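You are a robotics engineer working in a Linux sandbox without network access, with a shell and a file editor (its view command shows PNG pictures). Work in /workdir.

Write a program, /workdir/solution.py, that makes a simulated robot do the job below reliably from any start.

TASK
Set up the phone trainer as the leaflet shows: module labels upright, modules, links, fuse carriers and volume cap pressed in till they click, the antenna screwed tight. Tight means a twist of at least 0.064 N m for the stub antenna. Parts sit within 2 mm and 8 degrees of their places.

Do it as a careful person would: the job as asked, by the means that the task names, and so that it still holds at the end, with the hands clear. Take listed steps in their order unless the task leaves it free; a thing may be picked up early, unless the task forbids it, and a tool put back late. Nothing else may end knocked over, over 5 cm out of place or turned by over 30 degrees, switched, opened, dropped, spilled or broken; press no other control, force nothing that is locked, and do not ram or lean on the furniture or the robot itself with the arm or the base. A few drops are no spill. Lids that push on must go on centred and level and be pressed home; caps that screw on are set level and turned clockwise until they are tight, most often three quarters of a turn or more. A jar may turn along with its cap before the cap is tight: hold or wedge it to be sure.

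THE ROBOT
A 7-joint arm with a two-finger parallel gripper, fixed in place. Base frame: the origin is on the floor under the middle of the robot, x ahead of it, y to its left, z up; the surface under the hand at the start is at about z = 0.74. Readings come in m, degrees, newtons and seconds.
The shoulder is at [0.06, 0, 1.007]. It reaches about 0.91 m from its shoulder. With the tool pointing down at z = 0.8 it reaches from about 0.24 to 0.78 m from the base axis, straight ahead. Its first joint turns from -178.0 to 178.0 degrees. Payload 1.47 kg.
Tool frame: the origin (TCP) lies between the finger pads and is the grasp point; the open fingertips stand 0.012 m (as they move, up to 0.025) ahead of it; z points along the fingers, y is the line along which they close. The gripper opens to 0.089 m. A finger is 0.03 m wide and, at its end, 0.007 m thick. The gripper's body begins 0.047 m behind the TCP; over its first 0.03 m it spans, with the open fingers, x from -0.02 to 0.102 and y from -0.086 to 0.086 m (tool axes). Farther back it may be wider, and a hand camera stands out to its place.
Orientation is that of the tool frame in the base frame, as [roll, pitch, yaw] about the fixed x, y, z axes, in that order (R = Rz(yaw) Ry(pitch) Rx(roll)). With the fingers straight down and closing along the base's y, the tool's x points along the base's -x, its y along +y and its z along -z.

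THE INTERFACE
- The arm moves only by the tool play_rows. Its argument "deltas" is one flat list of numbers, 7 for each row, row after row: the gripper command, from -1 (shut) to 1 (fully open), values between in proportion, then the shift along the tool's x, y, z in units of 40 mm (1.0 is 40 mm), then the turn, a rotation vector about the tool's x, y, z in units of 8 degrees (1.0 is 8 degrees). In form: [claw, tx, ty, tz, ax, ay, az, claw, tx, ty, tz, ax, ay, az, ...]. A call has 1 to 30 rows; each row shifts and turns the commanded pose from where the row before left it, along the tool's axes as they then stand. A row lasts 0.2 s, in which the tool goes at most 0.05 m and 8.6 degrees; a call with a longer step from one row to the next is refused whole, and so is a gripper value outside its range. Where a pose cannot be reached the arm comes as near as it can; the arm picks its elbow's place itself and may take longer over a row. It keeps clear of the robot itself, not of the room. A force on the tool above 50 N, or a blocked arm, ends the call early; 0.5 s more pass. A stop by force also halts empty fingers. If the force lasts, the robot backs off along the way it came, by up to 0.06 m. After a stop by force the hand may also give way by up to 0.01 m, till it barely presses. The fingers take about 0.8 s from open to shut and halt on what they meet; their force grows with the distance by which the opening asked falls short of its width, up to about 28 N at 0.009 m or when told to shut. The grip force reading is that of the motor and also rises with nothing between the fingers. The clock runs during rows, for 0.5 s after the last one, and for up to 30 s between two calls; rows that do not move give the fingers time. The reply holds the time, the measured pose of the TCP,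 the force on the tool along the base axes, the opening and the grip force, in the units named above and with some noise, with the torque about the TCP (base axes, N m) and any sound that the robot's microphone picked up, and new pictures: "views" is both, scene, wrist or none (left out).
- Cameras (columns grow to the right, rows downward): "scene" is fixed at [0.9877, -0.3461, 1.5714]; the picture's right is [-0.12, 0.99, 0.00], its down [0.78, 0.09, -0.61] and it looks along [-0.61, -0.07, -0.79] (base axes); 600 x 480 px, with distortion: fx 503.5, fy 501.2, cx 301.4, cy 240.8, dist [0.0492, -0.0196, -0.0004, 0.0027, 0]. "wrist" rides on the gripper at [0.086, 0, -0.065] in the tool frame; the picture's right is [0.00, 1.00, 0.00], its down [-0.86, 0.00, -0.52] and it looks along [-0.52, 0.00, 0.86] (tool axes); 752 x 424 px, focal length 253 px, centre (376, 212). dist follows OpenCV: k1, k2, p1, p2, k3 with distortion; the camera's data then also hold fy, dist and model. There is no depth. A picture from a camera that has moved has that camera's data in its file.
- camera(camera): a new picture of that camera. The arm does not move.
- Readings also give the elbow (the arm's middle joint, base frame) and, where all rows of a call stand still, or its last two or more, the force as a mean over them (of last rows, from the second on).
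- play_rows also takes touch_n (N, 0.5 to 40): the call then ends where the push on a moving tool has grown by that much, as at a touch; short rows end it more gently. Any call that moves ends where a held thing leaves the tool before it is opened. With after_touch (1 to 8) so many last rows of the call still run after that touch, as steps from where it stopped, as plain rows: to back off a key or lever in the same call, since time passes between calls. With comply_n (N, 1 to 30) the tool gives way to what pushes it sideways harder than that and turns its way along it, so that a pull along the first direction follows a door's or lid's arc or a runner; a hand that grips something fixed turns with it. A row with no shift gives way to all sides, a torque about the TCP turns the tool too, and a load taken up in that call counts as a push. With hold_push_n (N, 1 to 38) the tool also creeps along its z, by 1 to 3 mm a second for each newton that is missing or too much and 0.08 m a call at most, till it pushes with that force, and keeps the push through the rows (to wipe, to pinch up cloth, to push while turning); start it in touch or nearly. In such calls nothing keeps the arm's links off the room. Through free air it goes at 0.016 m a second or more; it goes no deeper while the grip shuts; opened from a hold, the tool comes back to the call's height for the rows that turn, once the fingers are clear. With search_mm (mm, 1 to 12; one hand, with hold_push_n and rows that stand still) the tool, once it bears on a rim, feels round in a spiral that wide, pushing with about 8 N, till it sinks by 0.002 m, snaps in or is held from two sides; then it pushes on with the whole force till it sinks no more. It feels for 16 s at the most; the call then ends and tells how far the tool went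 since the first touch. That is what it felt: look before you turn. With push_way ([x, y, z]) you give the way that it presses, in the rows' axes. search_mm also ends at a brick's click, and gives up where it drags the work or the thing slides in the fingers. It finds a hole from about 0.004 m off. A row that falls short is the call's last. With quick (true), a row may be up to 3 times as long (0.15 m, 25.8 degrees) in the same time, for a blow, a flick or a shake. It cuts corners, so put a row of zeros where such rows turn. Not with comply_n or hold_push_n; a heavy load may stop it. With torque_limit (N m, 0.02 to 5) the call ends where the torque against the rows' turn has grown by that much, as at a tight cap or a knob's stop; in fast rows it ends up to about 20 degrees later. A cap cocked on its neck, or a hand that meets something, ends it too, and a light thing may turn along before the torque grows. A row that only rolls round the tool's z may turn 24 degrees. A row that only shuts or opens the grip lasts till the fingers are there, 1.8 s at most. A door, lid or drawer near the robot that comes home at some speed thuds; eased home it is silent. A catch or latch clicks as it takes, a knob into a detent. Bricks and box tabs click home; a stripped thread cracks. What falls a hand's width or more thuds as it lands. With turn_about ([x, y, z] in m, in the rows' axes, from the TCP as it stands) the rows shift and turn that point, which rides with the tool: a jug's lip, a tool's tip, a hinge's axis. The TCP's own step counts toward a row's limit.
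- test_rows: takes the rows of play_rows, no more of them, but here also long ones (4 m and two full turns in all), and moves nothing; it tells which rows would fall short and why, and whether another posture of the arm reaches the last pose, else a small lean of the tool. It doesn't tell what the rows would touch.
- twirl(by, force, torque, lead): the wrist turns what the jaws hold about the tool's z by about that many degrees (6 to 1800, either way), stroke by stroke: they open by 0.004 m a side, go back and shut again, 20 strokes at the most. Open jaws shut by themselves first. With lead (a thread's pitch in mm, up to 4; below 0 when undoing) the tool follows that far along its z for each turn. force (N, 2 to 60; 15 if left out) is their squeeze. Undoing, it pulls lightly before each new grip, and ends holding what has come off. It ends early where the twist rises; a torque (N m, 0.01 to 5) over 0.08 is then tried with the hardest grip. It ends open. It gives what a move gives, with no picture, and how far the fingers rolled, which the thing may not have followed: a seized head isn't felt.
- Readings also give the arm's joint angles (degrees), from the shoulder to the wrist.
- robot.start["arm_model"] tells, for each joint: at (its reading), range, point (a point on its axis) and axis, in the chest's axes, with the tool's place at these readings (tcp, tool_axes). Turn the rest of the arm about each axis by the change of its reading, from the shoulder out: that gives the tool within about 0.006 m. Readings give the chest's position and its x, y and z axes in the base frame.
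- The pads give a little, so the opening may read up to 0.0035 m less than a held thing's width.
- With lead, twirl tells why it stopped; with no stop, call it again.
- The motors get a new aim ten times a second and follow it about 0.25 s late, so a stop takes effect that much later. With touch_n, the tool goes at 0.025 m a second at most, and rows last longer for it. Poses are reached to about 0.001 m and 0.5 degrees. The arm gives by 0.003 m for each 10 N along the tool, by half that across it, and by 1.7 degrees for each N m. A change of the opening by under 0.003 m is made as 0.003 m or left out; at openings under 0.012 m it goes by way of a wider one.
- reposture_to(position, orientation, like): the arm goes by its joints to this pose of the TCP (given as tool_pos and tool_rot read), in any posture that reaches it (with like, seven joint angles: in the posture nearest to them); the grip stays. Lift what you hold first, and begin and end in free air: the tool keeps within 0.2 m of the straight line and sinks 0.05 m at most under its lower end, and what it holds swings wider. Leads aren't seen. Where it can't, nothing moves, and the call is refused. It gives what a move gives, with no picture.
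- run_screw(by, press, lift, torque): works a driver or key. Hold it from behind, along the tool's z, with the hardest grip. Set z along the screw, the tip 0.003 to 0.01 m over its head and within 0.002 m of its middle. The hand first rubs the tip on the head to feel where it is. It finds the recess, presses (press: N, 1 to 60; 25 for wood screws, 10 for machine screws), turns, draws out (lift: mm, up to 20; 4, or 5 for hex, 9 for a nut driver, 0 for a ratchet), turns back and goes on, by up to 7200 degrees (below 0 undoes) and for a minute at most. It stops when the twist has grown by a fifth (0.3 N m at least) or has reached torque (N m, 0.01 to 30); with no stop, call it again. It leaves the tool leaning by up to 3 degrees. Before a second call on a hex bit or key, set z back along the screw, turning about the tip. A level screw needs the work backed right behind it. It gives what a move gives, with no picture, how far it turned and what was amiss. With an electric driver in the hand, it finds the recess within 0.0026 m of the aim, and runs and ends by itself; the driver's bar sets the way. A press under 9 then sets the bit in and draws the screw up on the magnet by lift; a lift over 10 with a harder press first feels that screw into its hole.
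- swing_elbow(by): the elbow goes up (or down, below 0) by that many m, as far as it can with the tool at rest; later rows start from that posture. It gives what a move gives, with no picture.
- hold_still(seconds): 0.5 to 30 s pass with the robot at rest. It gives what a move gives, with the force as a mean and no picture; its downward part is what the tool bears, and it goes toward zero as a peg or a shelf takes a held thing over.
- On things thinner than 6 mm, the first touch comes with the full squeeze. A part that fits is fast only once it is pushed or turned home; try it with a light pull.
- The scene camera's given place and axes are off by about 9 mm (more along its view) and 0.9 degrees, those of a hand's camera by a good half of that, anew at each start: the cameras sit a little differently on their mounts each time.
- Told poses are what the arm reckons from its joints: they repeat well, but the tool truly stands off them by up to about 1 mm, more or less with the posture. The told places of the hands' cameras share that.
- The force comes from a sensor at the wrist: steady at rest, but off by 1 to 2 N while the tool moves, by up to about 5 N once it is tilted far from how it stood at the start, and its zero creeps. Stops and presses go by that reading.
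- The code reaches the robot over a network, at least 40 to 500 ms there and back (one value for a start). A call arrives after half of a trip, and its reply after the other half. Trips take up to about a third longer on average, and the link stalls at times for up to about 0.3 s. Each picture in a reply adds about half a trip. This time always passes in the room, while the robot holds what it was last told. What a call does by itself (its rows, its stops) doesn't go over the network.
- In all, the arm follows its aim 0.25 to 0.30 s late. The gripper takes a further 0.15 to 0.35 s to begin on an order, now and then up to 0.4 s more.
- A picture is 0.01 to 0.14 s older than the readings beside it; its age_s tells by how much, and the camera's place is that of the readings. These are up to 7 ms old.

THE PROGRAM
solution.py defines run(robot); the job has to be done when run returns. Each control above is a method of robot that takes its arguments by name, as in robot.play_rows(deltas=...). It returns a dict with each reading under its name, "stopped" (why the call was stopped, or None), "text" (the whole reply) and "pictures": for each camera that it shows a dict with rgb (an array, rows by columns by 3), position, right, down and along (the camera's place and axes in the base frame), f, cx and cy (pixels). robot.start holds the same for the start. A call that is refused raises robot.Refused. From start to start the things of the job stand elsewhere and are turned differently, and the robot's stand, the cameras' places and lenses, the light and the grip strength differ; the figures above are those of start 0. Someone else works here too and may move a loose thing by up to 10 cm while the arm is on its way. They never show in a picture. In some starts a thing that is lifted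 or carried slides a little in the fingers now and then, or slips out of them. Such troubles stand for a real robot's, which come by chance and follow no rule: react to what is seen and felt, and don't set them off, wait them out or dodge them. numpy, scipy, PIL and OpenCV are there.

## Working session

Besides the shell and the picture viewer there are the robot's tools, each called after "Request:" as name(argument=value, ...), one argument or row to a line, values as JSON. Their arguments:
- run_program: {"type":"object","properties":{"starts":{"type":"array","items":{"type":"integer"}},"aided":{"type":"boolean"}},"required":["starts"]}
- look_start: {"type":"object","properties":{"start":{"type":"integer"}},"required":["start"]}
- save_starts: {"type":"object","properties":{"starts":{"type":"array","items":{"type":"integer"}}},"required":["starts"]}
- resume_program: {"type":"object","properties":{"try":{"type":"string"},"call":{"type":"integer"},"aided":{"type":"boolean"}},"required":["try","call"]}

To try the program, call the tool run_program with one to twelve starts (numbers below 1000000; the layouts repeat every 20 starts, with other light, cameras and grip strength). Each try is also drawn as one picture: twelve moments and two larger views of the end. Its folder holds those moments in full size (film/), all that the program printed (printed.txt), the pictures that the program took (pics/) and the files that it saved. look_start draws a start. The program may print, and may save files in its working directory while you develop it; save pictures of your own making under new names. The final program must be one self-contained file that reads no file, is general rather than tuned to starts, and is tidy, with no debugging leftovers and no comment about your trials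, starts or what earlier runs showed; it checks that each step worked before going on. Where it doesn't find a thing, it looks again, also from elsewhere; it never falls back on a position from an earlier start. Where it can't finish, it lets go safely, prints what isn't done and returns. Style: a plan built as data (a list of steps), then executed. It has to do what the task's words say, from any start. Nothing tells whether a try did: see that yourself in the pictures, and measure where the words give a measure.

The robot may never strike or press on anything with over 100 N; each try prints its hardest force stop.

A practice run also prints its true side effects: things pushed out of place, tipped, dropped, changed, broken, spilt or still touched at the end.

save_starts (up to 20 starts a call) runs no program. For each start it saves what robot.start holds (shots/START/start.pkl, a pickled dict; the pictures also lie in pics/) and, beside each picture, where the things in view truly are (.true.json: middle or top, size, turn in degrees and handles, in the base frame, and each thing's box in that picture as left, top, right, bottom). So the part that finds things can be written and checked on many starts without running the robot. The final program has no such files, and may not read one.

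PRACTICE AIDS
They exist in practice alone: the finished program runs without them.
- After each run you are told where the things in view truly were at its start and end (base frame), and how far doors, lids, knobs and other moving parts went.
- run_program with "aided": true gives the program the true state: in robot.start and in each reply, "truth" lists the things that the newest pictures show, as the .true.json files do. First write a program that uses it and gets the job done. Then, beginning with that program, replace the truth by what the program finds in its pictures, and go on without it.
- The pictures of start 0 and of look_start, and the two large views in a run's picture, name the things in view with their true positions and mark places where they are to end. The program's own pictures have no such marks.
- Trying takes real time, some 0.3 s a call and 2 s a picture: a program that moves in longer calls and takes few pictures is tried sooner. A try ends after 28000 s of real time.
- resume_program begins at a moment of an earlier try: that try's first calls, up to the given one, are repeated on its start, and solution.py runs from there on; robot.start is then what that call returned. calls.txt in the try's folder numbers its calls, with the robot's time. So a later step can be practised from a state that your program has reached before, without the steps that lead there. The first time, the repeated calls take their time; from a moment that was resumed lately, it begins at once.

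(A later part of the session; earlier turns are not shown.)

```bash
cd /workdir && cat src/c_vision.py src/d_parts.py
```

```text
# ---------------------------------------------------------------- pictures

NO_SOCKETS = (np.zeros((0, 3)), np.zeros((0, 2)))


class View:
    """A picture with its camera's pose; mount corrects the pose as told, white is the panel's colour."""

    def __init__(self, picture, mount=np.eye(4), white=np.full(3, 200.0)):
        axes = np.c_[picture["right"], picture["down"], picture["along"]]
        self.told = pose_of(Rotation.from_matrix(axes).as_matrix(), picture["position"])
        self.pose = self.told @ mount
        self.focal = np.array([picture["f"], picture.get("fy", picture["f"])])
        self.centre = np.array([picture["cx"], picture["cy"]]) - 0.5
        rgb = np.ascontiguousarray(picture["rgb"])
        if picture.get("dist") is not None:
            matrix = np.diag([*self.focal, 1.0])
            matrix[:2, 2] = self.centre
            rgb = cv2.undistort(rgb, matrix, np.asarray(picture["dist"], float))
        self.rgb = cv2.GaussianBlur(rgb.astype(np.float32), (0, 0), 0.6)
        self.white, self.blockers = white, []

    @property
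    def eye(self):
        return self.pose[:3, 3]

    def project(self, points, pose=None):
        local = apply(inverse(self.pose if pose is None else pose), points)
        return self.centre + self.focal * local[..., :2] / np.maximum(local[..., 2:], 1e-3)

    def on_plane(self, pixels, z):
        """Where the rays through pixels meet a level plane."""
        flat = (np.asarray(pixels, float) - self.centre) / self.focal
        rays = np.concatenate([flat, np.ones_like(flat[..., :1])], -1) @ self.pose[:3, :3].T
        return self.eye + rays * (z - self.eye[2]) / np.minimum(rays[..., 2:], -1e-3)

    def holds(self, pixels, border=2):
        size = np.array(self.rgb.shape[1::-1])
        return np.all((pixels >= border) & (pixels <= size - 1 - border), -1)

    def sees(self, points):
        """Whether points lie in the picture and behind none of the known things."""
        seen = self.holds(self.project(points))
        for hull, pose in self.blockers:
            local = inverse(pose)
            seen &= ~hull.hides(apply(local, points), apply(local, self.eye))
        return seen

    def colours(self, pixels):
        pixels = np.asarray(pixels, np.float32)
        grid = pixels if pixels.ndim == 3 else pixels[None]
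        values = cv2.remap(self.rgb, grid[..., 0], grid[..., 1], cv2.INTER_LINEAR,
                           borderMode=cv2.BORDER_REPLICATE)
        return values if pixels.ndim == 3 else values[0]

    def tones(self, points):
        """The colours of those of the points that are in sight, as shares of white."""
        points = points[self.sees(points)]
        return self.colours(self.project(points)) / self.white if len(points) else points

    def plan_view(self, frame, xs, ys):
        """The picture laid onto a frame's plane, and where it has content."""
        pixels = self.project(apply(frame, np.dstack([*np.meshgrid(xs, ys), np.zeros((len(ys), len(xs)))])))
        return self.colours(pixels), self.holds(pixels)


def peak_offset(before, at, after):
    return 0.5 * (before - after) / np.minimum(before - 2 * at + after, -1e-9)


def match_edges(view, shape, pose, reach):
    """Looks across each of a shape's edges for the picture's edge.

    Gives the edge points in the shape's frame, the pixels at which they show,
    the edges' normals there, how clear they are, and shares that give each
    side of the shape the same say; or None if hardly an edge is in sight.
    """
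    edges = shape.edges(apply(inverse(pose), view.eye))
    seen = view.sees(apply(pose, edges[0]))
    if seen.sum() < 6:
        return None
    points, tangents, signs, numbers = (values[seen] for values in edges)
    pixels = view.project(apply(pose, points))
    along = unit(view.project(apply(pose, points + 0.0005 * tangents)) - pixels)
    normals = np.c_[along[:, 1], -along[:, 0]]
    steps = np.arange(-reach - 1.5, reach + 1.6, 0.5)
    across = pixels[:, None] + steps[:, None] * normals[:, None]
    profile = sum(view.colours(across + side * along[:, None]) for side in (-1, 0, 1)) / 3
    change = (profile[:, 4:] - profile[:, :-4]) / (profile[:, 4:] + profile[:, :-4] + 80).mean(2, keepdims=True)
    tint = np.minimum(TINT_GAIN * change.std(2), 0.08)
    strength = np.where(signs[:, None] == 0, np.sqrt((change ** 2).mean(2) + tint ** 2), signs[:, None] * change.mean(2))
    steps = steps[3:-3]
    inner = strength[:, 1:-1]
    peaks = (inner >= strength[:, :-2]) & (inner > strength[:, 2:])
    merit = peaks * np.sqrt(np.maximum(inner, 0)) * np.exp(-0.5 * (steps / reach) ** 2)
    best, rows = merit.argmax(1), np.arange(len(points))
    around = [strength[rows, best + k] for k in range(3)]
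    offsets = steps[best] + 0.5 * np.clip(peak_offset(*around), -1, 1)
    weights = np.clip((around[1] - 0.012) / 0.05, 0, 1) * peaks[rows, best]
    return points, pixels + offsets[:, None] * normals, normals, weights, 1 / np.maximum(np.bincount(numbers)[numbers], 5)


def fit_shape(view, shape, pose, spread, reaches=(5, 3, 2, 1.5, 1.5), frame=None, anchors=NO_SOCKETS):
    """Moves a shape's pose till its edges lie on the picture's.

    spread tells how far it may be off: three shifts and three turns (degrees)
    along the axes of frame. anchors are points of the shape with the pixels at
    which they were seen. Gives the pose and the share of its edges that fit.
    """
    pivot = pose_of((pose if frame is None else frame)[:3, :3], pose[:3, 3])
    rest = inverse(pivot) @ pose
    scale = np.r_[spread[:3], np.radians(spread[3:])]
    state, support = np.zeros(6), 0.0
    fixed = (*(np.repeat(values, 2, 0) for values in anchors), np.tile(np.eye(2), (len(anchors[0]), 1)),
             np.full(2 * len(anchors[0]), 8.0))

    def placed(values):
        return pivot @ motion(values * scale) @ rest

    for reach in reaches:
        *matches, shares = match_edges(view, shape, placed(state), reach) or (*(values[:0] for values in fixed), [])
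        points, targets, normals, weights = (np.concatenate(pair) for pair in zip(matches, fixed))

        def misses(values):
            return np.sum((view.project(apply(placed(values), points)) - targets) * normals, 1)

        miss = misses(state)
        slopes = np.stack([(misses(state + 0.01 * step) - miss) / 0.01 for step in np.eye(6)], 1)
        change = np.zeros(6)
        for width in (0.6 * reach, 0.35 * reach, 0.3 * reach):
            trust = weights / (1 + ((miss + slopes @ change) / width) ** 2) ** 2
            change = np.linalg.solve(slopes.T @ (trust[:, None] * slopes) + np.eye(6),
                                     -slopes.T @ (trust * miss) - state)
        state += change
        fits = np.minimum(1.5 * weights, 1) / (1 + (miss + slopes @ change) ** 4)
        support = np.average(fits[:len(shares)], weights=shares) if len(shares) else 0.0
    return placed(state), support


def best_fit(view, shape, poses, spread, frame=None):
    """The best of the fits that begin at several poses."""
    return max((fit_shape(view, shape, pose, spread, (3.5, 2, 1.5), frame) for pose in poses), key=lambda fit: fit[1])


def scan(view, frame, spans, cell, pattern, yaws):
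    """Slides and turns a pattern of straight edges over a frame's plane.

    Gives the places where all of the edges show, as (merit, pose), best first.
    """
    margin = int(max(np.hypot(*end) for edge in pattern for end in edge[:2]) / cell) + 2
    columns, rows = (int(span / cell) for span in spans)
    rgb, inside = view.plan_view(frame, *(np.arange(-n - margin, n + margin + 1) * cell for n in (columns, rows)))
    gy, gx = np.gradient(cv2.GaussianBlur(np.log(rgb + 40), (0, 0), 0.8), axis=(0, 1))
    pale_x, pale_y = gx[..., :2].mean(2), gy[..., :2].mean(2)
    gx, gy = (slope + (TINT_GAIN - 1) * (slope - slope.mean(2, keepdims=True)) for slope in (gx, gy))
    energy = (gx ** 2 + gy ** 2).mean(2) + 0.02 ** 2
    xx, xy, yy = ((a * b).mean(2) / energy for a, b in ((gx, gx), (gx, gy), (gy, gy)))
    merits = []
    for yaw in yaws:
        rotation, total = turn("z", yaw)[:2, :2], 0.0
        for start, end, sign in pattern:
            ny, nx = (float(value) for value in rotation @ unit(end - start) * (1, -1))
            if sign:
                rise = np.maximum(sign * (nx * pale_x + ny * pale_y), 0)
                response = rise ** 2 / (pale_x ** 2 + pale_y ** 2 + 0.02 ** 2)
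            else:
                response = nx * nx * xx + 2 * nx * ny * xy + ny * ny * yy
            response = np.where(inside, response, np.float32(0.3))
            count = int(np.clip(np.linalg.norm(end - start) / cell / 2, 2, 12))
            spots = np.round(np.linspace(start, end, count + 2)[1:-1] @ rotation.T / cell).astype(int) + margin
            seen = sum(response[y:y + 2 * rows + 1, x:x + 2 * columns + 1] for x, y in spots) / count
            total = total + np.log(0.1 + 0.9 * seen)
        merits.append(np.exp(total / len(pattern)))
    best, turned = np.max(merits, 0), np.argmax(merits, 0)
    peaks = np.argwhere((best == cv2.dilate(best, np.ones((margin, margin)))) & (best > 0.45))
    return sorted(((best[y, x], frame @ level(((x - columns) * cell, (y - rows) * cell, 0), yaws[turned[y, x]]))
                   for y, x in peaks), key=lambda found: -found[0])


# ---------------------------------------------------------------- the panel

def find_panel(view, around, span, heights):
    """The panel's pose in a picture, but for a half turn, or None."""
    found = [place for height in heights for place in
             scan(view, shift(*around[:2], height), (span, span), 0.004, sides(*PANEL_FACE, 1), range(0, 180, 3))]
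    merit, pose = max(found, key=lambda place: place[0], default=(0, None))
    if merit < 0.6:
        return None
    pose, support = fit_shape(view, PANEL, pose, (0.01, 0.01, 0.005, 0.3, 0.3, 3), (6, 4, 2, 1.5))
    return level(pose[:3, 3], yaw_of(pose)) if support > 0.5 else None


def find_sockets(view, panel, reach):
    """The free sockets that show: their points and pixels. Together they may lie up to reach off their places."""
    cell, half, near = 0.0004, 15, 8
    slack = int(reach / cell) + near
    radius = np.hypot(*np.meshgrid(*[np.arange(-half, half + 1) * cell] * 2))
    pattern = cv2.GaussianBlur(np.digitize(radius, (0.0024, 0.0043)).astype(np.float32) ** 0.75, (0, 0), 1.2)
    steps = np.arange(-half - slack, half + slack + 1) * cell
    sockets, merits = SOCKETS[view.sees(apply(panel, SOCKETS))], []
    votes = np.zeros((2 * slack + 1,) * 2)
    for socket in sockets:
        rgb, inside = view.plan_view(panel @ shift(*socket), steps, steps)
        whole = cv2.erode(inside.astype(np.uint8), np.ones_like(pattern, np.uint8))[half:-half, half:-half]
        merits.append(cv2.matchTemplate(rgb.mean(2), pattern, cv2.TM_CCOEFF_NORMED) * whole)
        votes += cv2.GaussianBlur(np.maximum(merits[-1] - 0.8, 0), (0, 0), 4)
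    votes = votes[near:-near, near:-near]
    top, left = np.unravel_index(votes.argmax(), votes.shape)
    points, pixels = [], []
    for socket, merit in zip(sockets, merits):
        merit = merit[top:top + 2 * near + 1, left:left + 2 * near + 1]
        row, column = np.unravel_index(merit.argmax(), merit.shape)
        if 0 < row < 2 * near and 0 < column < 2 * near and merit[row, column] > 0.87 and merit.all():
            dx = left + column - slack + peak_offset(*merit[row, column - 1:column + 2])
            dy = top + row - slack + peak_offset(*merit[row - 1:row + 2, column])
            points.append(socket)
            pixels.append(view.project(apply(panel, socket + (dx * cell, dy * cell, 0))))
    return np.reshape(points, (-1, 3)), np.reshape(pixels, (-1, 2))


def calibrate(views, sightings, panel):
    """The hand camera's true place on its mount and the panel's pose, from sockets seen in several views."""
    def unpack(values):
        return motion(values[:6]), level(panel[:3, 3] + values[6:9], yaw_of(panel) + np.degrees(values[9]))

    def misses(values):
        mount, place = unpack(values)
        slack = values[10:].reshape(-1, 6)
        seen = [view.project(apply(place, points), view.told @ mount @ motion(off)) - pixels
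                for view, (points, pixels), off in zip(views, sightings, slack)]
        return np.r_[np.vstack(seen).ravel() / 0.15, values[:3] / 0.005,
                     (slack / np.repeat([0.0003, 0.001], 3)).ravel()]

    result = least_squares(misses, np.zeros(10 + 6 * len(views)), loss="soft_l1", x_scale=0.001)
    return (*unpack(result.x), np.median(np.abs(result.fun)) * 0.15)


def find_leaflet(view, panel):
    """The pose of the leaflet's face, which leans back behind the panel, or None."""
    found = []
    for away in np.arange(0.1, 0.27, 0.008):
        for yaw in range(-12, 13, 3):
            foot = panel @ level((0, away, -PANEL_HEIGHT), yaw)
            face = foot @ turn("x", 90 - LEAFLET_LEAN) @ shift(0, LEAFLET_FACE[1] / 2, 0)
            found += scan(view, face, (0.12, 0), 0.004, sides(*LEAFLET_FACE, 1), [0])
    if not found:
        return None
    face = max(found, key=lambda place: place[0])[1]
    face, support = fit_shape(view, LEAFLET, face, (0.01, 0.01, 0.001, 0.5, 0.2, 2), (4, 3, 2), frame=panel)
    return face if support > 0.4 else None


# ---------------------------------------------------------------- the parts

HUES = {"red": 357, "orange": 20, "yellow": 46, "green": 148, "teal": 182, "blue": 217, "purple": 260}


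class Part:
    """A part with its pose, and how well that fitted the picture."""

    def __init__(self, kind, colour, pose, support=1.0):
        self.kind, self.colour, self.pose, self.support = kind, colour, pose, support
        self.seen_close = False

    @property
    def trust(self):
        """Which of two sightings to believe: a close one first, and a marked part before the plain fuse carrier."""
        return self.support + self.seen_close - 0.15 * (self.colour == "grey")

    @property
    def plausible(self):
        return self.support > (0.62 if self.model.repeat else 0.5)

    @property
    def model(self):
        return KINDS[self.kind]

    def blockers(self):
        return [(hull, self.pose) for hull in self.model.shape.hulls]


def colour_of(view, model, pose):
    """The name of a part's colour; None if it is only a shade of what lies round it."""
    lower, upper = model.shape.solids[-1]
    outward = unit(np.cross(np.roll(lower, -1, 0) - lower, upper - lower))
    facing = np.sum(outward * unit(apply(inverse(pose), view.eye) - lower), 1) > 0.25
    walls = view.tones(apply(pose, np.vstack([(lower + share * (upper - lower))[facing] for share in (0.3, 0.5, 0.7)])))
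    top = view.tones(apply(pose, upper * (0.78, 0.78, 1)))
    around = view.colours(view.project(apply(pose, circle(0.032, -model.foot)))) / view.white
    if len(top) < 10:
        return None
    light = np.percentile(around.mean(1), 70)
    medians = np.float32([[np.median(tones, 0) for tones in (np.vstack([walls, top]), top, around)]])
    (hue, saturation, value), (_, tint, bright), (_, backdrop, _) = cv2.cvtColor(medians, cv2.COLOR_RGB2HSV)[0]
    if saturation > 0.27 and saturation * value > 0.12 * light:
        return min(HUES, key=lambda name: abs((HUES[name] - hue + 180) % 360 - 180))
    if model is KINDS["module"]:
        return "white"
    shade = np.median(walls) if len(walls) >= 12 else bright / 2
    if not model.repeat or shade * bright < 0.24 * light ** 2:
        return "black"
    return "grey" if tint < np.clip(backdrop - 0.03, 0.05, 0.11) else None


def brass_spots(view, frame, spans):
    """Places in a plane where a patch of brass about as big as the antenna's nut shows."""
    cell = 0.001
    xs, ys = (np.arange(-span, span, cell) for span in spans)
    rgb, inside = view.plan_view(frame, xs, ys)
    hue, saturation, value = cv2.split(cv2.cvtColor(np.float32(rgb / view.white), cv2.COLOR_RGB2HSV))
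    brass = inside & (hue > 28) & (hue < 70) & (saturation > 0.3) & (saturation * value > 0.08)
    joined = cv2.morphologyEx(brass.astype(np.uint8), cv2.MORPH_CLOSE, np.ones((9, 9)))
    stats = cv2.connectedComponentsWithStats(joined)[2][1:]
    return [frame @ shift(xs[0] + (x + width / 2) * cell, ys[0] + (y + height / 2) * cell, 0)
            for x, y, width, height, area in stats if area > 15 and 10 < max(width, height) < 32]


def stands_dark(view, pose):
    """Whether the picture is dark all along the antenna's rod."""
    rod = view.tones(apply(pose, np.linspace(0.018, 0.046, 8)[:, None] * UP))
    return len(rod) > 4 and np.median(rod) < 0.3


def fit_standing(view, model, pose):
    starts = [pose @ shift(x, 0, 0) for x in ((0, -0.002, 0.002, -0.004, 0.004) if model.repeat == 180 else (0,))]
    return best_fit(view, model.shape, starts, (0.003, 0.003, 0.0004, 0.7, 0.7, 4 if model.repeat else 0.01))


def settle(view, kind, pose):
    """A standing part, fitted to the picture from a near pose; None if it is not there."""
    model = KINDS[kind]
    pose, support = fit_standing(view, model, pose)
    colour = colour_of(view, model, pose) if support > 0.4 else None
    if colour is None or kind == "antenna" and not stands_dark(view, pose):
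        return None
    if model.repeat == 180 and (kind == "link") == (colour == "grey"):
        kind = "fuse carrier" if colour == "grey" else "link"
        pose, support = fit_shape(view, KINDS[kind].shape, pose, (0.001, 0.001, 0.0004, 0.7, 0.7, 2), (1.5, 1.5))
    return Part(kind, colour if model.repeat else "black", pose, support)


def find_parts(view, ground, spans, kinds=KINDS):
    """The parts that stand on a frame's plane, within spans of its origin."""
    parts, known = [], list(view.blockers)
    for kind in kinds:
        model = KINDS[kind]
        if model.pattern is None:
            groups = [[raised(spot @ shift(x, y, 0), -0.005) for x in (-0.005, 0, 0.005) for y in (-0.005, 0, 0.005)]
                      for spot in brass_spots(view, raised(ground, 0.005), spans)]
        else:
            yaws = range(-model.repeat // 2, model.repeat // 2, 6) if model.repeat else [0]
            found = scan(view, raised(ground, model.foot + model.top), spans, 0.001, model.pattern, yaws)
            groups = [[raised(top, -model.top)] for merit, top in found if merit > 0.68]
        for group in groups:
            fits = [settle(view, kind, pose) for pose in group if view.sees(apply(pose, [model.top * UP]))[0]]
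            fits = [part for part in fits if part]
            if fits:
                parts.append(max(fits, key=lambda part: part.support))
                view.blockers = view.blockers + parts[-1].blockers()
    view.blockers = known
    return parts
```

```bash
cd /workdir && cat src/e_chain.py src/f_arm.py src/z_dev.py
```

```text
# ---------------------------------------------------------------- the arm

class Chain:
    """The arm's joints and links, to choose postures that keep clear of the leaflet."""

    SWINGS = (0, 20, -20, 40, -40, 60, -60, 75, 90)

    def __init__(self, start):
        model = start["arm_model"]
        chest = pose_of(np.transpose(start["chest axes"]), start["chest position"])
        self.zero, self.limits = np.array(model["at"]), np.array(model["range"])
        self.points, self.axes = apply(chest, model["point"]), unit(np.array(model["axis"]) @ chest[:3, :3].T)
        self.tool = chest @ pose_of(np.transpose(model["tool_axes"]), model["tcp"])
        self.shoulder = self.points[1]
        self.obstacle = None

    def forward(self, joints):
        """The tool's pose, and each joint's point and axis."""
        pose, points, axes = np.eye(4), [], []
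        for point, axis, change in zip(self.points, self.axes, np.radians(joints - self.zero)):
            points.append(apply(pose, point))
            axes.append(pose[:3, :3] @ axis)
            rotation = cv2.Rodrigues(axis * change)[0]
            pose = pose @ pose_of(rotation, point - rotation @ point)
        return pose @ self.tool, np.array(points), np.array(axes)

    def solve(self, pose, seed):
        """Joint angles for a pose, near the seed and with its swing (the third joint); or None."""
        joints = np.array(seed, float)
        for _ in range(40):
            now, points, axes = self.forward(joints)
            miss = np.r_[pose[:3, 3] - now[:3, 3], 0.3 * cv2.Rodrigues(pose[:3, :3] @ now[:3, :3].T)[0].ravel()]
            if np.linalg.norm(miss) < 0.0003:
                joints = (joints + 180) % 360 - 180
                free = np.all((joints > self.limits[:, 0] + 5) & (joints < self.limits[:, 1] - 5))
                return joints if free and joints[3] > 36 and joints[5] > 16 else None
            slopes = np.vstack([np.cross(axes, now[:3, 3] - points).T, 0.3 * axes.T])
            slopes[:, 2] = 0
            change = slopes.T @ np.linalg.solve(slopes @ slopes.T + 1e-4 * np.eye(6), miss)
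            joints += np.degrees(change / max(1, np.abs(change).max() / 0.35))
        return None

    def room(self, joints):
        """How far the arm and the open hand keep from the obstacle."""
        if self.obstacle is None:
            return np.inf
        tool, points, axes = self.forward(joints)
        elbow, wrist, ahead = points[3], points[4], tool[:3, 2]
        forearm = wrist - 0.17 * axes[4]
        links = [(points[1], points[2] - 0.06 * axes[2], 0.05), (wrist, points[6] - 0.07 * ahead, 0.045),
                 (points[6] - 0.1 * ahead, tool[:3, 3] - 0.09 * ahead, 0.05), (forearm, wrist, 0.045)]
        for side in (-1, 1):
            links += [(elbow + side * 0.045 * axes[3], forearm, 0.046), (elbow + side * 0.045 * axes[3], elbow, 0.05),
                      (forearm, wrist + side * 0.05 * axes[5], 0.042)]
        gaps = [box_gap(apply(inverse(tool), self.obstacle), limits) for limits in hand_boxes(0.06)[-3:]]
        for start, end, radius in links:
            share = np.clip((self.obstacle - start) @ (end - start) / np.sum((end - start) ** 2), 0, 1)
            gaps.append(np.linalg.norm(self.obstacle - start - share[:, None] * (end - start), axis=1).min() - radius)
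        return min(gaps)

    def posture(self, *poses):
        """The joint angles for the first pose whose swing suits all the poses best, and the room it leaves."""
        toward = np.degrees(np.arctan2(*(poses[0][:3, 3] - self.shoulder)[1::-1]))
        roll = (toward - yaw_of(poses[0] @ turn("z", 90)) - 90 + 180) % 360 - 180
        seeds = {0: (toward, 45, 0, 75, 0, 45, roll)}
        best = (-np.inf, None, -np.inf)
        for swing in self.SWINGS:
            seed = np.array(seeds[min(seeds, key=lambda known: abs(known - swing))], float)
            seed[2] = swing
            first = self.solve(poses[0], seed)
            if first is None:
                continue
            seeds[swing] = first
            solved = [first] + [self.solve(pose, first) for pose in poses[1:]]
            if all(joints is not None for joints in solved):
                room = min(self.room(joints) for joints in solved)
                best = max(best, (min(room, 0.06) - 0.0001 * abs(swing), first, room), key=lambda option: option[0])
                if room > 0.06:
                    break
        return best[1:]


class Arm:
    """Moves the tool and keeps the newest readings."""

    def __init__(self, robot):
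        self.robot, self.chain = robot, Chain(robot.start)
        self.opening, self.clicks, self.picture = MAX_OPENING, 0, None
        self.read(robot.start)
        self.aim, self.free_force = self.pose, self.force

    def read(self, reply):
        self.pose = pose_of(Rotation.from_euler("xyz", reply["tool_rot"], degrees=True).as_matrix(), reply["tool_pos"])
        self.joints = np.array(reply["joint angles"], float)
        self.force = np.array(reply.get("mean force", reply["force"]), float)
        self.moment = np.array(reply["moment"], float)
        self.width, self.stopped, self.text = reply["grip_width"], reply["stopped"], reply["text"]
        self.picture = reply.get("pictures", {}).get("wrist")
        self.clicks += any("heard" in line and ("snap" in line or "click" in line) for line in self.text.splitlines())
        if self.stopped:
            self.aim = self.pose

    def move(self, *poses, still=0, step=0.04, loaded=False, look=False, **options):
        """Goes straight from pose to pose, then rests for some rows. True if nothing stopped it.

        Under load the tool lags its aim, so the rows then go on from the aim.
        """
        if not loaded:
            self.aim = self.pose
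        changes = []
        for pose in poses:
            start = self.aim
            count = int(max(distance(start, pose) / step, angle(start, pose) / 8)) + 1
            for share in np.arange(1, count + 1) / count:
                following = between(start, pose, share)
                changes.append(six_of(inverse(self.aim) @ following))
                self.aim = following
        claw = float(np.clip(2 * self.opening / MAX_OPENING - 1, -1, 1))
        rows = [(claw, *change[:3] / 0.04, *np.degrees(change[3:]) / 8) for change in changes + [np.zeros(6)] * still]
        for first in range(0, len(rows), 30):
            views = "wrist" if look and first + 30 >= len(rows) else "none"
            self.read(self.robot.play_rows(deltas=np.ravel(rows[first:first + 30]).tolist(), views=views, **options))
            if "out of reach" in self.text:
                raise Trouble("the arm falls short of a pose")
            if self.stopped:
                return False
        return True

    def set_opening(self, opening, look=False):
        self.opening = opening
        self.move(still=3, look=look)

    def snapshot(self):
        """The hand camera's picture from where the tool is."""
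        if self.picture is None:
            self.move(still=1, look=True)
        return self.picture

    def lowest(self, pose, load):
        """The height of the lowest point of the hand and of what it carries (points in the tool's frame)."""
        corners = [(x, y, z) for xs, ys, zs in hand_boxes(self.width) for x in xs for y in ys for z in zs]
        return apply(pose, np.vstack([corners, load]))[:, 2].min()

    def route(self, goal, posture, floor, load):
        """Legs (pose, joints) to a goal: up, across with everything above the floor, and down."""
        chain = self.chain
        for height in floor + np.array([0.002, 0.015, 0.03, 0.06, 0.1, 0.15, 0.2, 0.25, 0.3]):
            up, over = (raised(pose, max(height - self.lowest(pose, load), 0)) for pose in (self.pose, goal))
            legs = [(up, chain.solve(up, self.joints) if distance(up, self.pose) else self.joints),
                    (over, chain.solve(over, posture)), (goal, chain.solve(goal, posture))]
            if any(joints is None for _, joints in legs):
                continue
            across = np.linspace(legs[0][1], legs[1][1], 24)
            need = min(0.03, chain.room(legs[0][1]), chain.room(legs[2][1])) - 0.003
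            if all(self.lowest(chain.forward(joints)[0], load) > floor and chain.room(joints) > need for joints in across):
                return legs
        raise Trouble("there is no free way for the arm")

    def travel(self, goal, posture, floor, load):
        """Goes to a goal in free air and ends in the given posture's swing."""
        for pose, joints in self.route(goal, posture, floor, load):
            if distance(pose, self.pose) < 0.003 and angle(pose, self.pose) < 1 and abs(joints[2] - self.joints[2]) < 10:
                continue
            if np.abs(joints - self.joints).max() < 15 and abs(joints[2] - self.joints[2]) < 10:
                self.move(pose)
            else:
                self.reposture(pose, joints)
            if self.stopped:
                raise Trouble(f"the arm was stopped: {self.stopped}")

    def reposture(self, pose, joints):
        orientation = Rotation.from_matrix(pose[:3, :3]).as_euler("xyz", degrees=True)
        try:
            self.read(self.robot.reposture_to(position=pose[:3, 3].tolist(), orientation=orientation.tolist(),
                                              like=joints.tolist()))
        except self.robot.Refused as refusal:
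            raise Trouble(f"the arm refused a move: {refusal}") from None

    def push(self, limit, deepest, rim=np.inf):
        """Presses straight down till a click, a force or a height of the TCP, then relaxes. True at a click.

        While the TCP is higher than rim, a light force ends it. The arm bends
        outward as it pushes, so its aim is drawn inward to match.
        """
        start, clicks, aside = self.pose, self.clicks, np.zeros(3)
        inward = unit((self.chain.shoulder - start[:3, 3]) * (1, 1, 0))
        for depth in np.arange(0.003, 0.06, 0.003):
            bend = max(depth - 0.001 - (start[2, 3] - self.pose[2, 3]), 0)
            self.move(shift(*(aside + 0.42 * bend * inward - depth * UP)) @ start, still=2, loaded=True)
            load, height = self.force - self.free_force, self.pose[2, 3]
            aside += 0.0002 * load * (1, 1, 0)
            if self.clicks > clicks or self.stopped or height < deepest or load[2] > (LIGHT_PUSH if height > rim else limit):
                break
        self.move(pose_of(start[:3, :3], self.pose[:3, 3]), still=2, step=0.01, loaded=True)
        return self.clicks > clicks




np.set_printoptions(suppress=True, precision=2, linewidth=200)
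def note(*a): print("   .", *a)
class Logged:
    def __init__(s, robot): s.r = robot; s.start = robot.start; s.Refused = robot.Refused; s.n = 0; s.log = []
    def __getattr__(s, name):
        def call(**k):
            r = getattr(s.r, name)(**k); s.n += 1
            extra = [l for l in r['text'].split('\n') if not l.startswith(('clock', 'tool_', 'force', 'mean force', 'moment', 'grip_w', 'finger_f', 'joint', 'elbow', 'chest', 'stops so far'))]
            extra = ['TOUCH' if 'changed by as much' in l else l for l in extra]
            s.log.append((name, k, {a: b for a, b in r.items() if a != 'pictures'}, list(r.get('pictures', {}))))
            if 'tool_pos' in r:
                B = np.array([[.7071, .7071, 0], [-.7071, .7071, 0], [0, 0, 1]])
                print('#%d %s t%.0f' % (s.n, name[:4], r['clock']), (B @ (np.array(r['tool_pos']) - (.414, -.484, .774)) * 1e3).round(1), 'F', (B @ r.get('mean force', r['force'])).round(1), 'w', r['grip_width'], 'J', np.round(r['joint angles']).astype(int), *[a for a in k if a in ('touch_n', 'search_mm')], *r.get('pictures', {}), *extra)
            return r
        return call
run_plain = run
RESUME = None
def run(robot):
    import pickle, traceback
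    robot = Logged(robot); states = {}
    plain = lambda p: (p.kind, p.colour, p.pose, p.support, p.seen_close)
    complete, open_up = Fitter.complete, Bench.open_up
    def logged_complete(s, step):
        b = s.bench
        if b.mounted.get(step): return
        note("=====", robot.n, tuple(step))
        states[robot.n] = dict(mount=b.mount, white=b.white, panel=b.panel, leaflet=b.leaflet, loose=[plain(p) for p in b.loose], nests=list(b.nests), mounted={tuple(k): v for k, v in b.mounted.items()}, opening=s.arm.opening)
        return complete(s, step)
    def resumed(b):
        d = pickle.load(open('/workdir/runs/%s/states.pkl' % RESUME[0], 'rb'))[RESUME[1]]
        b.mount, b.white, b.panel, b.leaflet, b.nests, b.arm.opening = d['mount'], d['white'], d['panel'], d['leaflet'], d['nests'], d['opening']
        b.mounted = {Step(*k): v for k, v in d['mounted'].items()}
        for p in d['loose']: b.loose.append(Part(*p[:4])); b.loose[-1].seen_close = p[4]
        b.place_leaflet(b.leaflet)
    Fitter.complete = logged_complete
    if RESUME: Bench.open_up = resumed
    try: run_plain(robot)
    finally:
        Fitter.complete, Bench.open_up = complete, open_up
        pickle.dump(robot.log, open('log.pkl', 'wb')); pickle.dump(states, open('states.pkl', 'wb'))
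```

```bash
cd /workdir && cat src/g_job.py
```

```text
# ---------------------------------------------------------------- the bench

def hand_pose(x, y, z, yaw, lean):
    """The tool pointing down. At yaw 0 it closes along y, the camera toward x; lean tips the hand away from the camera."""
    return level((x, y, z), yaw) @ turn("x", 180) @ turn("y", lean)


FIRST_LOOKS = [hand_pose(0, 0.04, 0.16, -90, 15), hand_pose(0, 0.03, 0.22, -90, 20), hand_pose(0.03, 0, 0.2, 0, 20)]
CALIBRATION_LOOKS = [hand_pose(0, -0.03, 0.086, -90, 25), hand_pose(0, 0.05, 0.086, -90, -15),
                     hand_pose(-0.03, 0, 0.106, 180, 0), hand_pose(0.03, 0, 0.086, 0, 25)]
SURVEYS = [
    [hand_pose(0.33, 0.02, 0.10, 0, 0), hand_pose(-0.32, 0.095, 0.15, -90, 20)],
    [hand_pose(-0.27, 0.03, 0.11, 0, 5), hand_pose(0.29, 0.095, 0.15, -90, 20)],
    [hand_pose(0.42, 0.1, 0.13, -90, 20), hand_pose(0.22, -0.04, 0.13, -90, 25), hand_pose(0, -0.04, 0.13, -90, 25),
     hand_pose(-0.22, -0.02, 0.13, -90, 25), hand_pose(-0.42, 0.14, 0.13, -90, 20)],
]
PANEL_BODY = box((-0.168, 0.168), (-0.116, 0.116), (-PANEL_HEIGHT, 0))
LEAFLET_BODY = box((-0.21, 0.21), (-0.15, 0.15), (-0.002, 0))
NO_LOAD = np.zeros((0, 3))


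class Bench:
    """What is known of the panel, the leaflet and the parts, and the looking that keeps it so."""

    def __init__(self, robot):
        self.robot, self.arm = robot, Arm(robot)
        self.mount, self.white, self.panel = np.eye(4), np.full(3, 200.0), None
        self.loose, self.nests, self.mounted = [], [], {}

    def seat(self, step, panel=None):
        """The pose in which a step's part is to end."""
        return (self.panel if panel is None else panel) @ shift(*step.place, KINDS[step.kind].seat)

    def standing(self):
        return self.loose + [Part(step.kind, step.colour, self.seat(step)) for step in self.mounted]

    def floor(self):
        """The height above which the hand and its load pass over everything but the leaflet."""
        tops = [part.pose[2, 3] + part.model.top for part in self.standing()]
        return max([self.panel[2, 3] + 0.024] + tops) + 0.012

    def go(self, goal, *then, load=NO_LOAD):
        """Travels to a pose, in a posture that also suits the poses that are to follow."""
        posture, room = self.arm.chain.posture(goal, *then)
        if room < LEAST_ROOM:
            raise Trouble("a place is out of the arm's reach")
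        self.arm.travel(goal, posture, self.floor(), load)

    def view(self, but=None):
        """The hand camera's view, with the fingers and the known things as what may hide others."""
        view = View(self.arm.snapshot(), self.mount, self.white)
        view.blockers = [(box(*limits), self.arm.pose) for limits in hand_boxes(self.arm.width)[:-1]]
        view.blockers += [(PANEL_BODY, self.panel), (LEAFLET_BODY, self.leaflet)]
        view.blockers += [blocker for part in self.standing() if part is not but for blocker in part.blockers()]
        return view

    def open_up(self):
        """Finds the panel and the leaflet, calibrates the hand camera and looks for the parts."""
        self.find_furniture()
        behind = inverse(self.panel) @ self.leaflet
        views = [self.find_panel_by_hand(0.07)]
        for look in CALIBRATION_LOOKS:
            self.go(self.panel @ look)
            views.append(self.view())
        sightings = [find_sockets(view, self.panel, 0.025) for view in views]
        if sum(len(points) >= 12 for points, _ in sightings) < 4:
            raise Trouble("too few sockets show to calibrate the camera")
        self.mount, self.panel, miss = calibrate(views, sightings, self.panel)
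        note("calibrated", six_of(self.mount) * 1e3, self.panel[:3, 3] * 1e3, yaw_of(self.panel), miss, [len(p) for p, _ in sightings])
        if miss > 0.3:
            raise Trouble("the camera's calibration does not fit")
        self.place_leaflet(self.panel @ behind)
        self.white = np.median(views[0].colours(views[0].project(apply(self.panel, SOCKETS + (0, 0.01, 0)))), 0) / PANEL_TINT
        self.survey(SURVEYS[0])

    def find_furniture(self):
        """The panel and the leaflet, roughly, from the scene camera; the hand rises out of the way between looks."""
        picture = self.robot.start["pictures"]["scene"]
        for _ in range(3):
            view = View(picture)
            panel = find_panel(view, view.on_plane(view.centre, TABLE_HEIGHT), 0.6, [TABLE_HEIGHT + PANEL_HEIGHT])
            for half_turn in (0, 180) if panel is not None else ():
                self.panel = panel @ turn("z", half_turn)
                leaflet = find_leaflet(view, self.panel)
                if leaflet is not None:
                    return self.place_leaflet(leaflet)
            self.arm.move(raised(self.arm.pose, 0.08))
            picture = self.robot.camera(camera="scene")["pictures"]["scene"]
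        raise Trouble("the panel and its leaflet are not in sight")

    def place_leaflet(self, pose):
        xs, ys = (np.linspace(-size / 2, size / 2, count) for size, count in zip(LEAFLET_FACE, (36, 14)))
        self.leaflet, self.arm.chain.obstacle = pose, apply(pose, [(x, y, 0) for x in xs for y in ys])

    def find_panel_by_hand(self, span, load=NO_LOAD):
        """Looks at the whole panel from above; gives the view in which it was found."""
        for look in FIRST_LOOKS:
            self.go(self.panel @ look, load=load)
            view = self.view()
            view.blockers = view.blockers[:6]
            found = find_panel(view, self.panel[:3, 3], span, self.panel[2, 3] + np.arange(-0.021, 0.022, 0.007))
            if found is not None:
                self.panel = min((found, found @ turn("z", 180)), key=lambda pose: angle(pose, self.panel))
                return view
        raise Trouble("the hand camera does not find the panel")

    def track_panel(self, view):
        """The panel's pose as this view shows it, or None if it is no longer where it was."""
        view.blockers = [blocker for blocker in view.blockers if blocker[0] is not PANEL_BODY]
        anchors = find_sockets(view, self.panel, 0.002)
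        panel, support = fit_shape(view, PANEL, self.panel, (0.002, 0.002, 0.0007, 0.15, 0.15, 0.5), (4, 2, 1.5), anchors=anchors)
        note("panel", six_of(inverse(self.panel) @ panel) * 1e3, round(support, 2), len(anchors[0]))
        if support < 0.45 and view.sees(apply(self.panel, PANEL.marks[0][0])).sum() > 12 and len(anchors[0]) < 8:
            return None
        self.panel = level((*panel[:2, 3], self.panel[2, 3]), yaw_of(panel))
        return panel

    def ground(self, position):
        """A frame on the mat, turned like the panel."""
        return level((*position[:2], self.panel[2, 3] - PANEL_HEIGHT), yaw_of(self.panel))

    def survey(self, looks):
        """Looks for loose parts from some poses and notes those that are new."""
        for look in looks:
            try:
                self.go(self.panel @ look)
            except Trouble:
                continue
            known, self.loose = self.loose, []
            view = self.view()
            middle = view.on_plane(view.centre, self.panel[2, 3])
            found = find_parts(view, self.ground(middle), (0.22, 0.2))
            for part in sorted(known + found, key=lambda part: -part.trust):
                clear = PANEL_BODY.gap(apply(inverse(self.panel), part.pose[:3, 3])) > 0.01
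                if clear and part.plausible and all(distance(part.pose, other.pose) > 0.015 for other in self.loose):
                    self.loose.append(part)
            note("survey", *(f"{p.colour} {p.kind[:4]} {(inverse(self.panel) @ p.pose)[:2, 3] * 1e3} {p.support:.2f};" for p in self.loose))


# ---------------------------------------------------------------- the steps

Grip = namedtuple("Grip", "pose width cost")


def grips_of(model):
    """Ways to hold an upright part, the simplest first; the poses are the tool's in the part's frame."""
    grips = []
    square = model.repeat == 360
    for yaw, cost in zip((0, -90, 180, 90), (6, 0, 9, 12) if square else (0, 20, 4, 24) if model.repeat else (0, 6, 9, 12)):
        width = model.sides[yaw % 180 == 0]
        for lean in (0, 10, 15, 20, 25, 30, 35, 40, -15):
            slant = np.radians(abs(lean))
            depth = model.depth - 0.009 * np.cos(slant) - 0.015 * np.sin(slant)
            pose = hand_pose(0, 0, model.top - depth, yaw, lean) @ shift(0, 0, 0.009 - fingertip(width))
            grips.append(Grip(pose, width, 0.001 * (cost + 0.4 * abs(lean))))
    return sorted(grips, key=lambda grip: grip.cost)


class Fitter:
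    """Takes the plan's steps, one part after the other."""

    def __init__(self, bench):
        self.bench, self.arm = bench, bench.arm
        self.part, self.held = None, None

    def complete(self, step):
        """Takes a step, and takes it up again where it went wrong."""
        for _ in range(ATTEMPTS):
            try:
                return self.do(step)
            except Trouble as trouble:
                print(f"{step.colour} {step.kind}: {trouble}")
                self.recover()
        raise Trouble(f"the {step.colour} {step.kind} could not be fitted")

    def do(self, step):
        if step not in self.bench.mounted:
            self.fetch(step)
            self.insert(step)
        if step.kind == "antenna":
            self.screw(step)
        elif not self.bench.mounted[step]:
            self.press(step)

    def recover(self):
        """Rises clear of the work and finds out whether the fingers still hold a part."""
        arm = self.arm
        note("recover", arm.stopped, arm.width)
        arm.move(still=2)
        if self.part is not None and arm.width < 0.006:
            self.part, self.held = None, None
        if self.part is None and arm.opening < arm.width:
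            self.release()
        load = NO_LOAD if self.part is None else self.load()
        arm.move(raised(arm.pose, max(self.bench.floor() + 0.003 - arm.lowest(arm.pose, load), 0)))
        self.bench.robot.camera(camera="scene")
        self.bench.robot.camera(camera="wrist")

    def fetch(self, step):
        """Gets a step's part into a grip that suits its place, if need be by way of an empty nest."""
        target = self.bench.seat(step)
        for _ in range(3):
            if self.part is None:
                self.pick(*self.choose(step))
            if self.suits(target):
                return
            self.park(next((nest for nest in self.nests_for(self.part, target) if self.suits(nest)), None))
        raise Trouble("no grip suits its place")

    def choose(self, step):
        """A loose part for a step, and a grip for it; the hand looks further afield till it has one."""
        bench, target = self.bench, self.bench.seat(step)
        for looks in [[]] + SURVEYS:
            bench.survey(looks)
            parts = [part for part in bench.loose if (part.kind, part.colour) == (step.kind, step.colour)]
            for part in sorted(parts, key=lambda part: (part.trust < 0.6, distance(part.pose, bench.panel))):
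                places = itertools.chain([target], self.nests_for(part, target))
                grip = next(filter(None, (self.plan_grip(part, place) for place in places)), None)
                if grip:
                    return part, grip
        raise Trouble("it is not to be found within reach")

    def aligned(self, part, pose):
        """Of the poses in which a part looks the same, the one turned most like the panel."""
        off = (yaw_of(self.bench.panel) - yaw_of(pose) + 180) % 360 - 180
        repeat = part.model.repeat
        return pose @ turn("z", 0 if repeat == 360 else repeat * round(off / repeat) if repeat else off)

    def room(self, part, pose, grip, gap=0.002):
        """How freely the arm holds a part at a pose; below 0 the open hand would come within gap of something."""
        tool = pose @ grip.pose
        others = [apply(other.pose, other.model.shape.points) for other in self.bench.standing() if other is not part]
        rim = apply(self.bench.panel, outline(0.336, 0.232, 0.003, 0.0, spacing=0.004))
        points = apply(inverse(tool), np.vstack(others + [rim]))
        if min(box_gap(points, limits) for limits in hand_boxes(grip.width + 2 * CLEARANCE)) < gap:
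            return -1.0
        return self.arm.chain.posture(tool, raised(tool, 0.06))[1]

    def suits(self, pose):
        """Whether the held part can be set down at a pose as it is gripped."""
        return self.room(self.part, pose, Grip(inverse(self.held), self.arm.width, 0), 0.0002) >= LEAST_ROOM

    def plan_grip(self, part, target):
        """The best grip that suits both where a part stands and its target, or None."""
        part.pose = self.aligned(part, part.pose)
        best, best_merit = None, -np.inf
        for grip in grips_of(part.model):
            if AMPLE_ROOM - grip.cost <= best_merit:
                break
            room = self.room(part, part.pose, grip)
            if room >= FAIR_ROOM:
                room = min(room, self.room(part, target, grip), AMPLE_ROOM)
            if room >= FAIR_ROOM and room - grip.cost > best_merit:
                best, best_merit = grip, room - grip.cost
        return best

    def nests_for(self, part, target):
        """The empty nests from which a part can be taken anew for its target, the nearest first."""
        for kind, nest in sorted(self.bench.nests, key=lambda nest: distance(nest[1], self.bench.panel)):
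            if KINDS[kind].sides == part.model.sides and self.plan_grip(Part(part.kind, part.colour, nest), target):
                yield nest

    def sight(self, part):
        """Measures a standing part anew; False if it is gone or is not what it seemed."""
        view = self.bench.view(but=part)
        found = find_parts(view, self.bench.ground(part.pose[:3, 3]), (0.012, 0.012), [part.kind])
        found = sorted((seen for seen in found if seen.plausible), key=lambda seen: -seen.support)
        note("sight", *(f"{p.colour} {p.kind} {(inverse(part.pose) @ p.pose)[:3, 3] * 1e3} {p.support:.2f}" for p in found))
        if not found:
            self.bench.loose.remove(part)
            return False
        same = (found[0].kind, found[0].colour) == (part.kind, part.colour)
        part.kind, part.colour, part.seen_close = found[0].kind, found[0].colour, True
        part.pose = self.aligned(part, found[0].pose)
        return same

    def pick(self, part, grip):
        """Grips a standing part, lifts it out of its nest and notes how it sits in the fingers."""
        bench, arm = self.bench, self.arm
        above = bench.floor() + 0.003 - arm.lowest(part.pose @ grip.pose, NO_LOAD)
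        bench.go(raised(part.pose @ grip.pose, above), part.pose @ grip.pose)
        arm.set_opening(grip.width + 2 * CLEARANCE, look=True)
        if not self.sight(part):
            raise Trouble("the part is not where it was seen")
        tool = level(part.pose[:3, 3], yaw_of(part.pose)) @ grip.pose
        if not arm.move(raised(tool, 0.025), tool, still=1, look=True, touch_n=6):
            raise Trouble("the fingers met something on the way down")
        seen, support = fit_standing(bench.view(but=part), part.model, part.pose)
        note("around", ((inverse(part.pose) @ seen)[:3, 3] * 1e3, support), (inverse(tool) @ arm.pose)[:3, 3] * 1e3)
        if support < 0.4 or distance(seen, part.pose) > 0.003:
            raise Trouble("the part is not between the fingers")
        arm.set_opening(0.0, look=True)
        bench.loose.remove(part)
        if not -0.004 < arm.width - grip.width < 0.003:
            raise Trouble("the fingers did not close on the part")
        if part.model.foot:
            bench.nests.append((part.kind, level(seen[:3, 3], yaw_of(seen))))
        pose = fit_shape(bench.view(), part.model.shape, seen, (0.0007, 0.0007, 0.0001, 0.5, 0.5, 1), (3, 2, 1.5))[0]
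        note("gripped", six_of(inverse(seen) @ pose) * 1e3, (inverse(bench.panel) @ pose)[:3, 3] * 1e3, (inverse(arm.pose) @ pose)[:3, 3] * 1e3)
        self.part, self.held = part, inverse(arm.pose) @ pose
        arm.move(raised(arm.pose, 0.014), raised(arm.pose, above + 0.02), step=0.02)

    def load(self):
        """The held part's outermost points, in the tool's frame."""
        model = self.part.model
        return apply(self.held, np.vstack([model.shape.points, [(x, 0, -model.foot) for x in (-0.012, 0.012)]]))

    def track_held(self, view):
        """Checks how the part sits in the fingers, and notes it anew if it has slid."""
        arm, shape = self.arm, self.part.model.shape
        if arm.width < 0.006:
            raise Trouble("the part has slipped out")
        old = arm.pose @ self.held
        pose, support = best_fit(view, shape, [raised(old, -drop) for drop in np.arange(0, 0.013, 0.002)],
                                 (0.0003, 0.0003, 0.0015, 0.2, 0.2, 0.2))
        middle = arm.pose @ shift(0, 0, fingertip(arm.width) - 0.008)
        swings = [middle @ shift(x, 0, z) @ turn("y", pitch) @ inverse(middle) @ old
                  for x in (-0.003, 0, 0.003) for z in (0, 0.003, 0.006) for pitch in (-12, -6, 0, 6, 12)]
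        swung, better = best_fit(view, shape, swings, (0.0015, 0.0005, 0.0015, 0.3, 3, 0.3), arm.pose)
        note("held", (inverse(old) @ pose)[:3, 3] * 1e3, round(support, 2), "or", six_of(inverse(old) @ swung) * 1e3, round(better, 2), arm.width)
        if better > support + 0.2:
            pose, support = swung, better
        if support < 0.35:
            raise Trouble("the part does not sit in the fingers as it should")
        if distance(pose, old) > 0.0012 or angle(pose, old) > 2:
            self.held = inverse(arm.pose) @ pose
        view.blockers += [(hull, pose) for hull in shape.hulls]

    def tool_for(self, pose):
        return pose @ inverse(self.held)

    def carry(self, target):
        """Brings the held part over a target, its foot just above everything that stands."""
        above = self.bench.floor() + 0.003 - self.arm.lowest(self.tool_for(target), self.load())
        self.bench.go(raised(self.tool_for(target), above), self.tool_for(target), load=self.load())

    def set_in(self, seat, force):
        """Lowers the held part's foot into its hole, feeling round for it if need be. True at a click."""
        arm, lead = self.arm, self.part.model.lead
        clicks, arm.free_force = arm.clicks, arm.force
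        home = self.tool_for(seat)
        if arm.move(raised(home, lead + 0.003), raised(home, -0.002), touch_n=5) or arm.clicks > clicks:
            return arm.clicks > clicks
        note("inserted", six_of(inverse(seat) @ arm.pose @ self.held) * 1e3)
        rim = max(home[2, 3] + lead - 0.0035, arm.pose[2, 3] - 0.003)
        if not arm.push(force, home[2, 3] - 0.002, rim) and arm.pose[2, 3] > rim:
            arm.move(still=5, hold_push_n=LIGHT_PUSH, search_mm=4, push_way=(-arm.pose[2, :3]).tolist())
            note("searched", six_of(inverse(seat) @ arm.pose @ self.held) * 1e3)
            if arm.clicks == clicks and arm.pose[2, 3] > rim:
                raise Trouble("the part does not go in")
        return arm.clicks > clicks

    def park(self, nest):
        """Stands the held part in an empty nest."""
        arm, part = self.arm, self.part
        if nest is None:
            raise Trouble("there is no nest in which to take it anew")
        self.carry(nest)
        arm.move(self.tool_for(raised(nest, part.model.lead + 0.007)), still=2, look=True, touch_n=6)
        self.track_held(self.bench.view())
        self.set_in(nest, LIGHT_PUSH)
        note("parked", (inverse(nest) @ arm.pose @ self.held)[:3, 3] * 1e3)
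        if distance(arm.pose @ self.held, nest) > 0.005:
            raise Trouble("the part does not go down in the nest")
        part.pose = nest
        self.bench.nests = [other for other in self.bench.nests if other[1] is not nest]
        self.bench.loose.append(part)
        self.release()

    def release(self):
        self.arm.set_opening(self.arm.width + 2 * CLEARANCE)
        self.part, self.held = None, None

    def aim_at(self, step):
        """Looks at the held part and the panel; gives the part's seat as seen from here."""
        view = self.bench.view()
        self.track_held(view)
        panel = self.bench.track_panel(view)
        if panel is None:
            self.bench.find_panel_by_hand(0.14, self.load())
            raise Trouble("the panel has been moved")
        return self.bench.seat(step, panel)

    def insert(self, step):
        """Sets the held part onto its place and pushes it as far as the grip allows."""
        arm, model = self.arm, self.part.model
        self.carry(self.bench.seat(step))
        seat = self.aim_at(step)
        if not arm.move(self.tool_for(raised(seat, model.lead + 0.007)), still=2, look=True, touch_n=6):
            raise Trouble("the part met something on the way down")
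        seat = self.aim_at(step)
        if step.kind == "antenna":
            return self.set_on_thread(step, seat)
        self.bench.mounted[step] = self.set_in(seat, GRIP_PUSH)
        note("home", step.kind, self.bench.mounted[step], six_of(inverse(seat) @ arm.pose @ self.held) * 1e3)
        self.release()
        arm.move(raised(arm.pose, 0.035))

    def set_on_thread(self, step, seat):
        """Lowers the held antenna over its stud, till it meets the thread."""
        arm, home = self.arm, self.tool_for(seat)
        start = home[2, 3] + self.part.model.lead + 0.0015
        arm.move(raised(home, self.part.model.lead + 0.003), home, touch_n=4)
        note("inserted", six_of(inverse(seat) @ arm.pose @ self.held) * 1e3)
        if arm.pose[2, 3] > start:
            arm.move(still=5, hold_push_n=4, search_mm=4)
        if arm.pose[2, 3] > start:
            raise Trouble("it does not go over its stud")
        self.bench.mounted[step] = False

    def press(self, step):
        """Pushes a part that stands on its place home with the fingertips."""
        bench, arm, model = self.bench, self.arm, KINDS[step.kind]
        tools = [bench.seat(step) @ hand_pose(0, 0, model.top + fingertip(0), yaw, 0) for yaw in (0, 90, 180, 270)]
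        tool = max(tools, key=lambda tool: min(arm.chain.posture(tool)[1], AMPLE_ROOM) - 0.0002 * angle(tool, arm.pose))
        bench.go(raised(tool, 0.03), tool)
        clicks, arm.opening = arm.clicks, 0.0
        arm.move(raised(tool, 0.018), still=4)
        arm.free_force = arm.force
        arm.move(raised(tool, -0.002), touch_n=4)
        bench.mounted[step] = arm.clicks > clicks or arm.push(FIRM_PUSH, tool[2, 3] - 0.003)
        note("pressed", (inverse(tool) @ arm.pose)[:3, 3] * 1e3)
        arm.move(raised(arm.pose, 0.035))
        if not bench.mounted[step]:
            raise Trouble("it did not click")

    def screw(self, step):
        """Turns the antenna down its thread, and checks that it then resists a tight twist."""
        arm, seat = self.arm, self.bench.seat(step)
        for _ in range(4):
            arm.read(self.bench.robot.twirl(by=720, force=20, torque=AIMED_TWIST, lead=0.7))
            note("twirled", (inverse(seat) @ arm.pose @ self.held)[:3, 3] * 1e3)
            if "rose to the torque" in arm.text:
                break
        arm.set_opening(0.0)
        arm.move(still=5)
        rest = arm.moment
        for _ in range(6):
            arm.move(arm.aim @ turn("z", 2), still=3, loaded=True)
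            note("twist", arm.moment - rest, yaw_of(arm.pose))
            self.bench.mounted[step] = abs(arm.moment - rest)[2] > 1.2 * TIGHT_TWIST
            if self.bench.mounted[step]:
                break
        self.release()
        arm.move(raised(arm.pose, 0.05))
        if not self.bench.mounted[step]:
            raise Trouble("it is not tight")


def run(robot):
    bench = Bench(robot)
    fitter = Fitter(bench)
    try:
        bench.open_up()
        for step in PLAN:
            fitter.complete(step)
    except Trouble as trouble:
        print("TROUBLE", trouble)
        return
    bench.go(bench.panel @ FIRST_LOOKS[0])
    bench.view()
```

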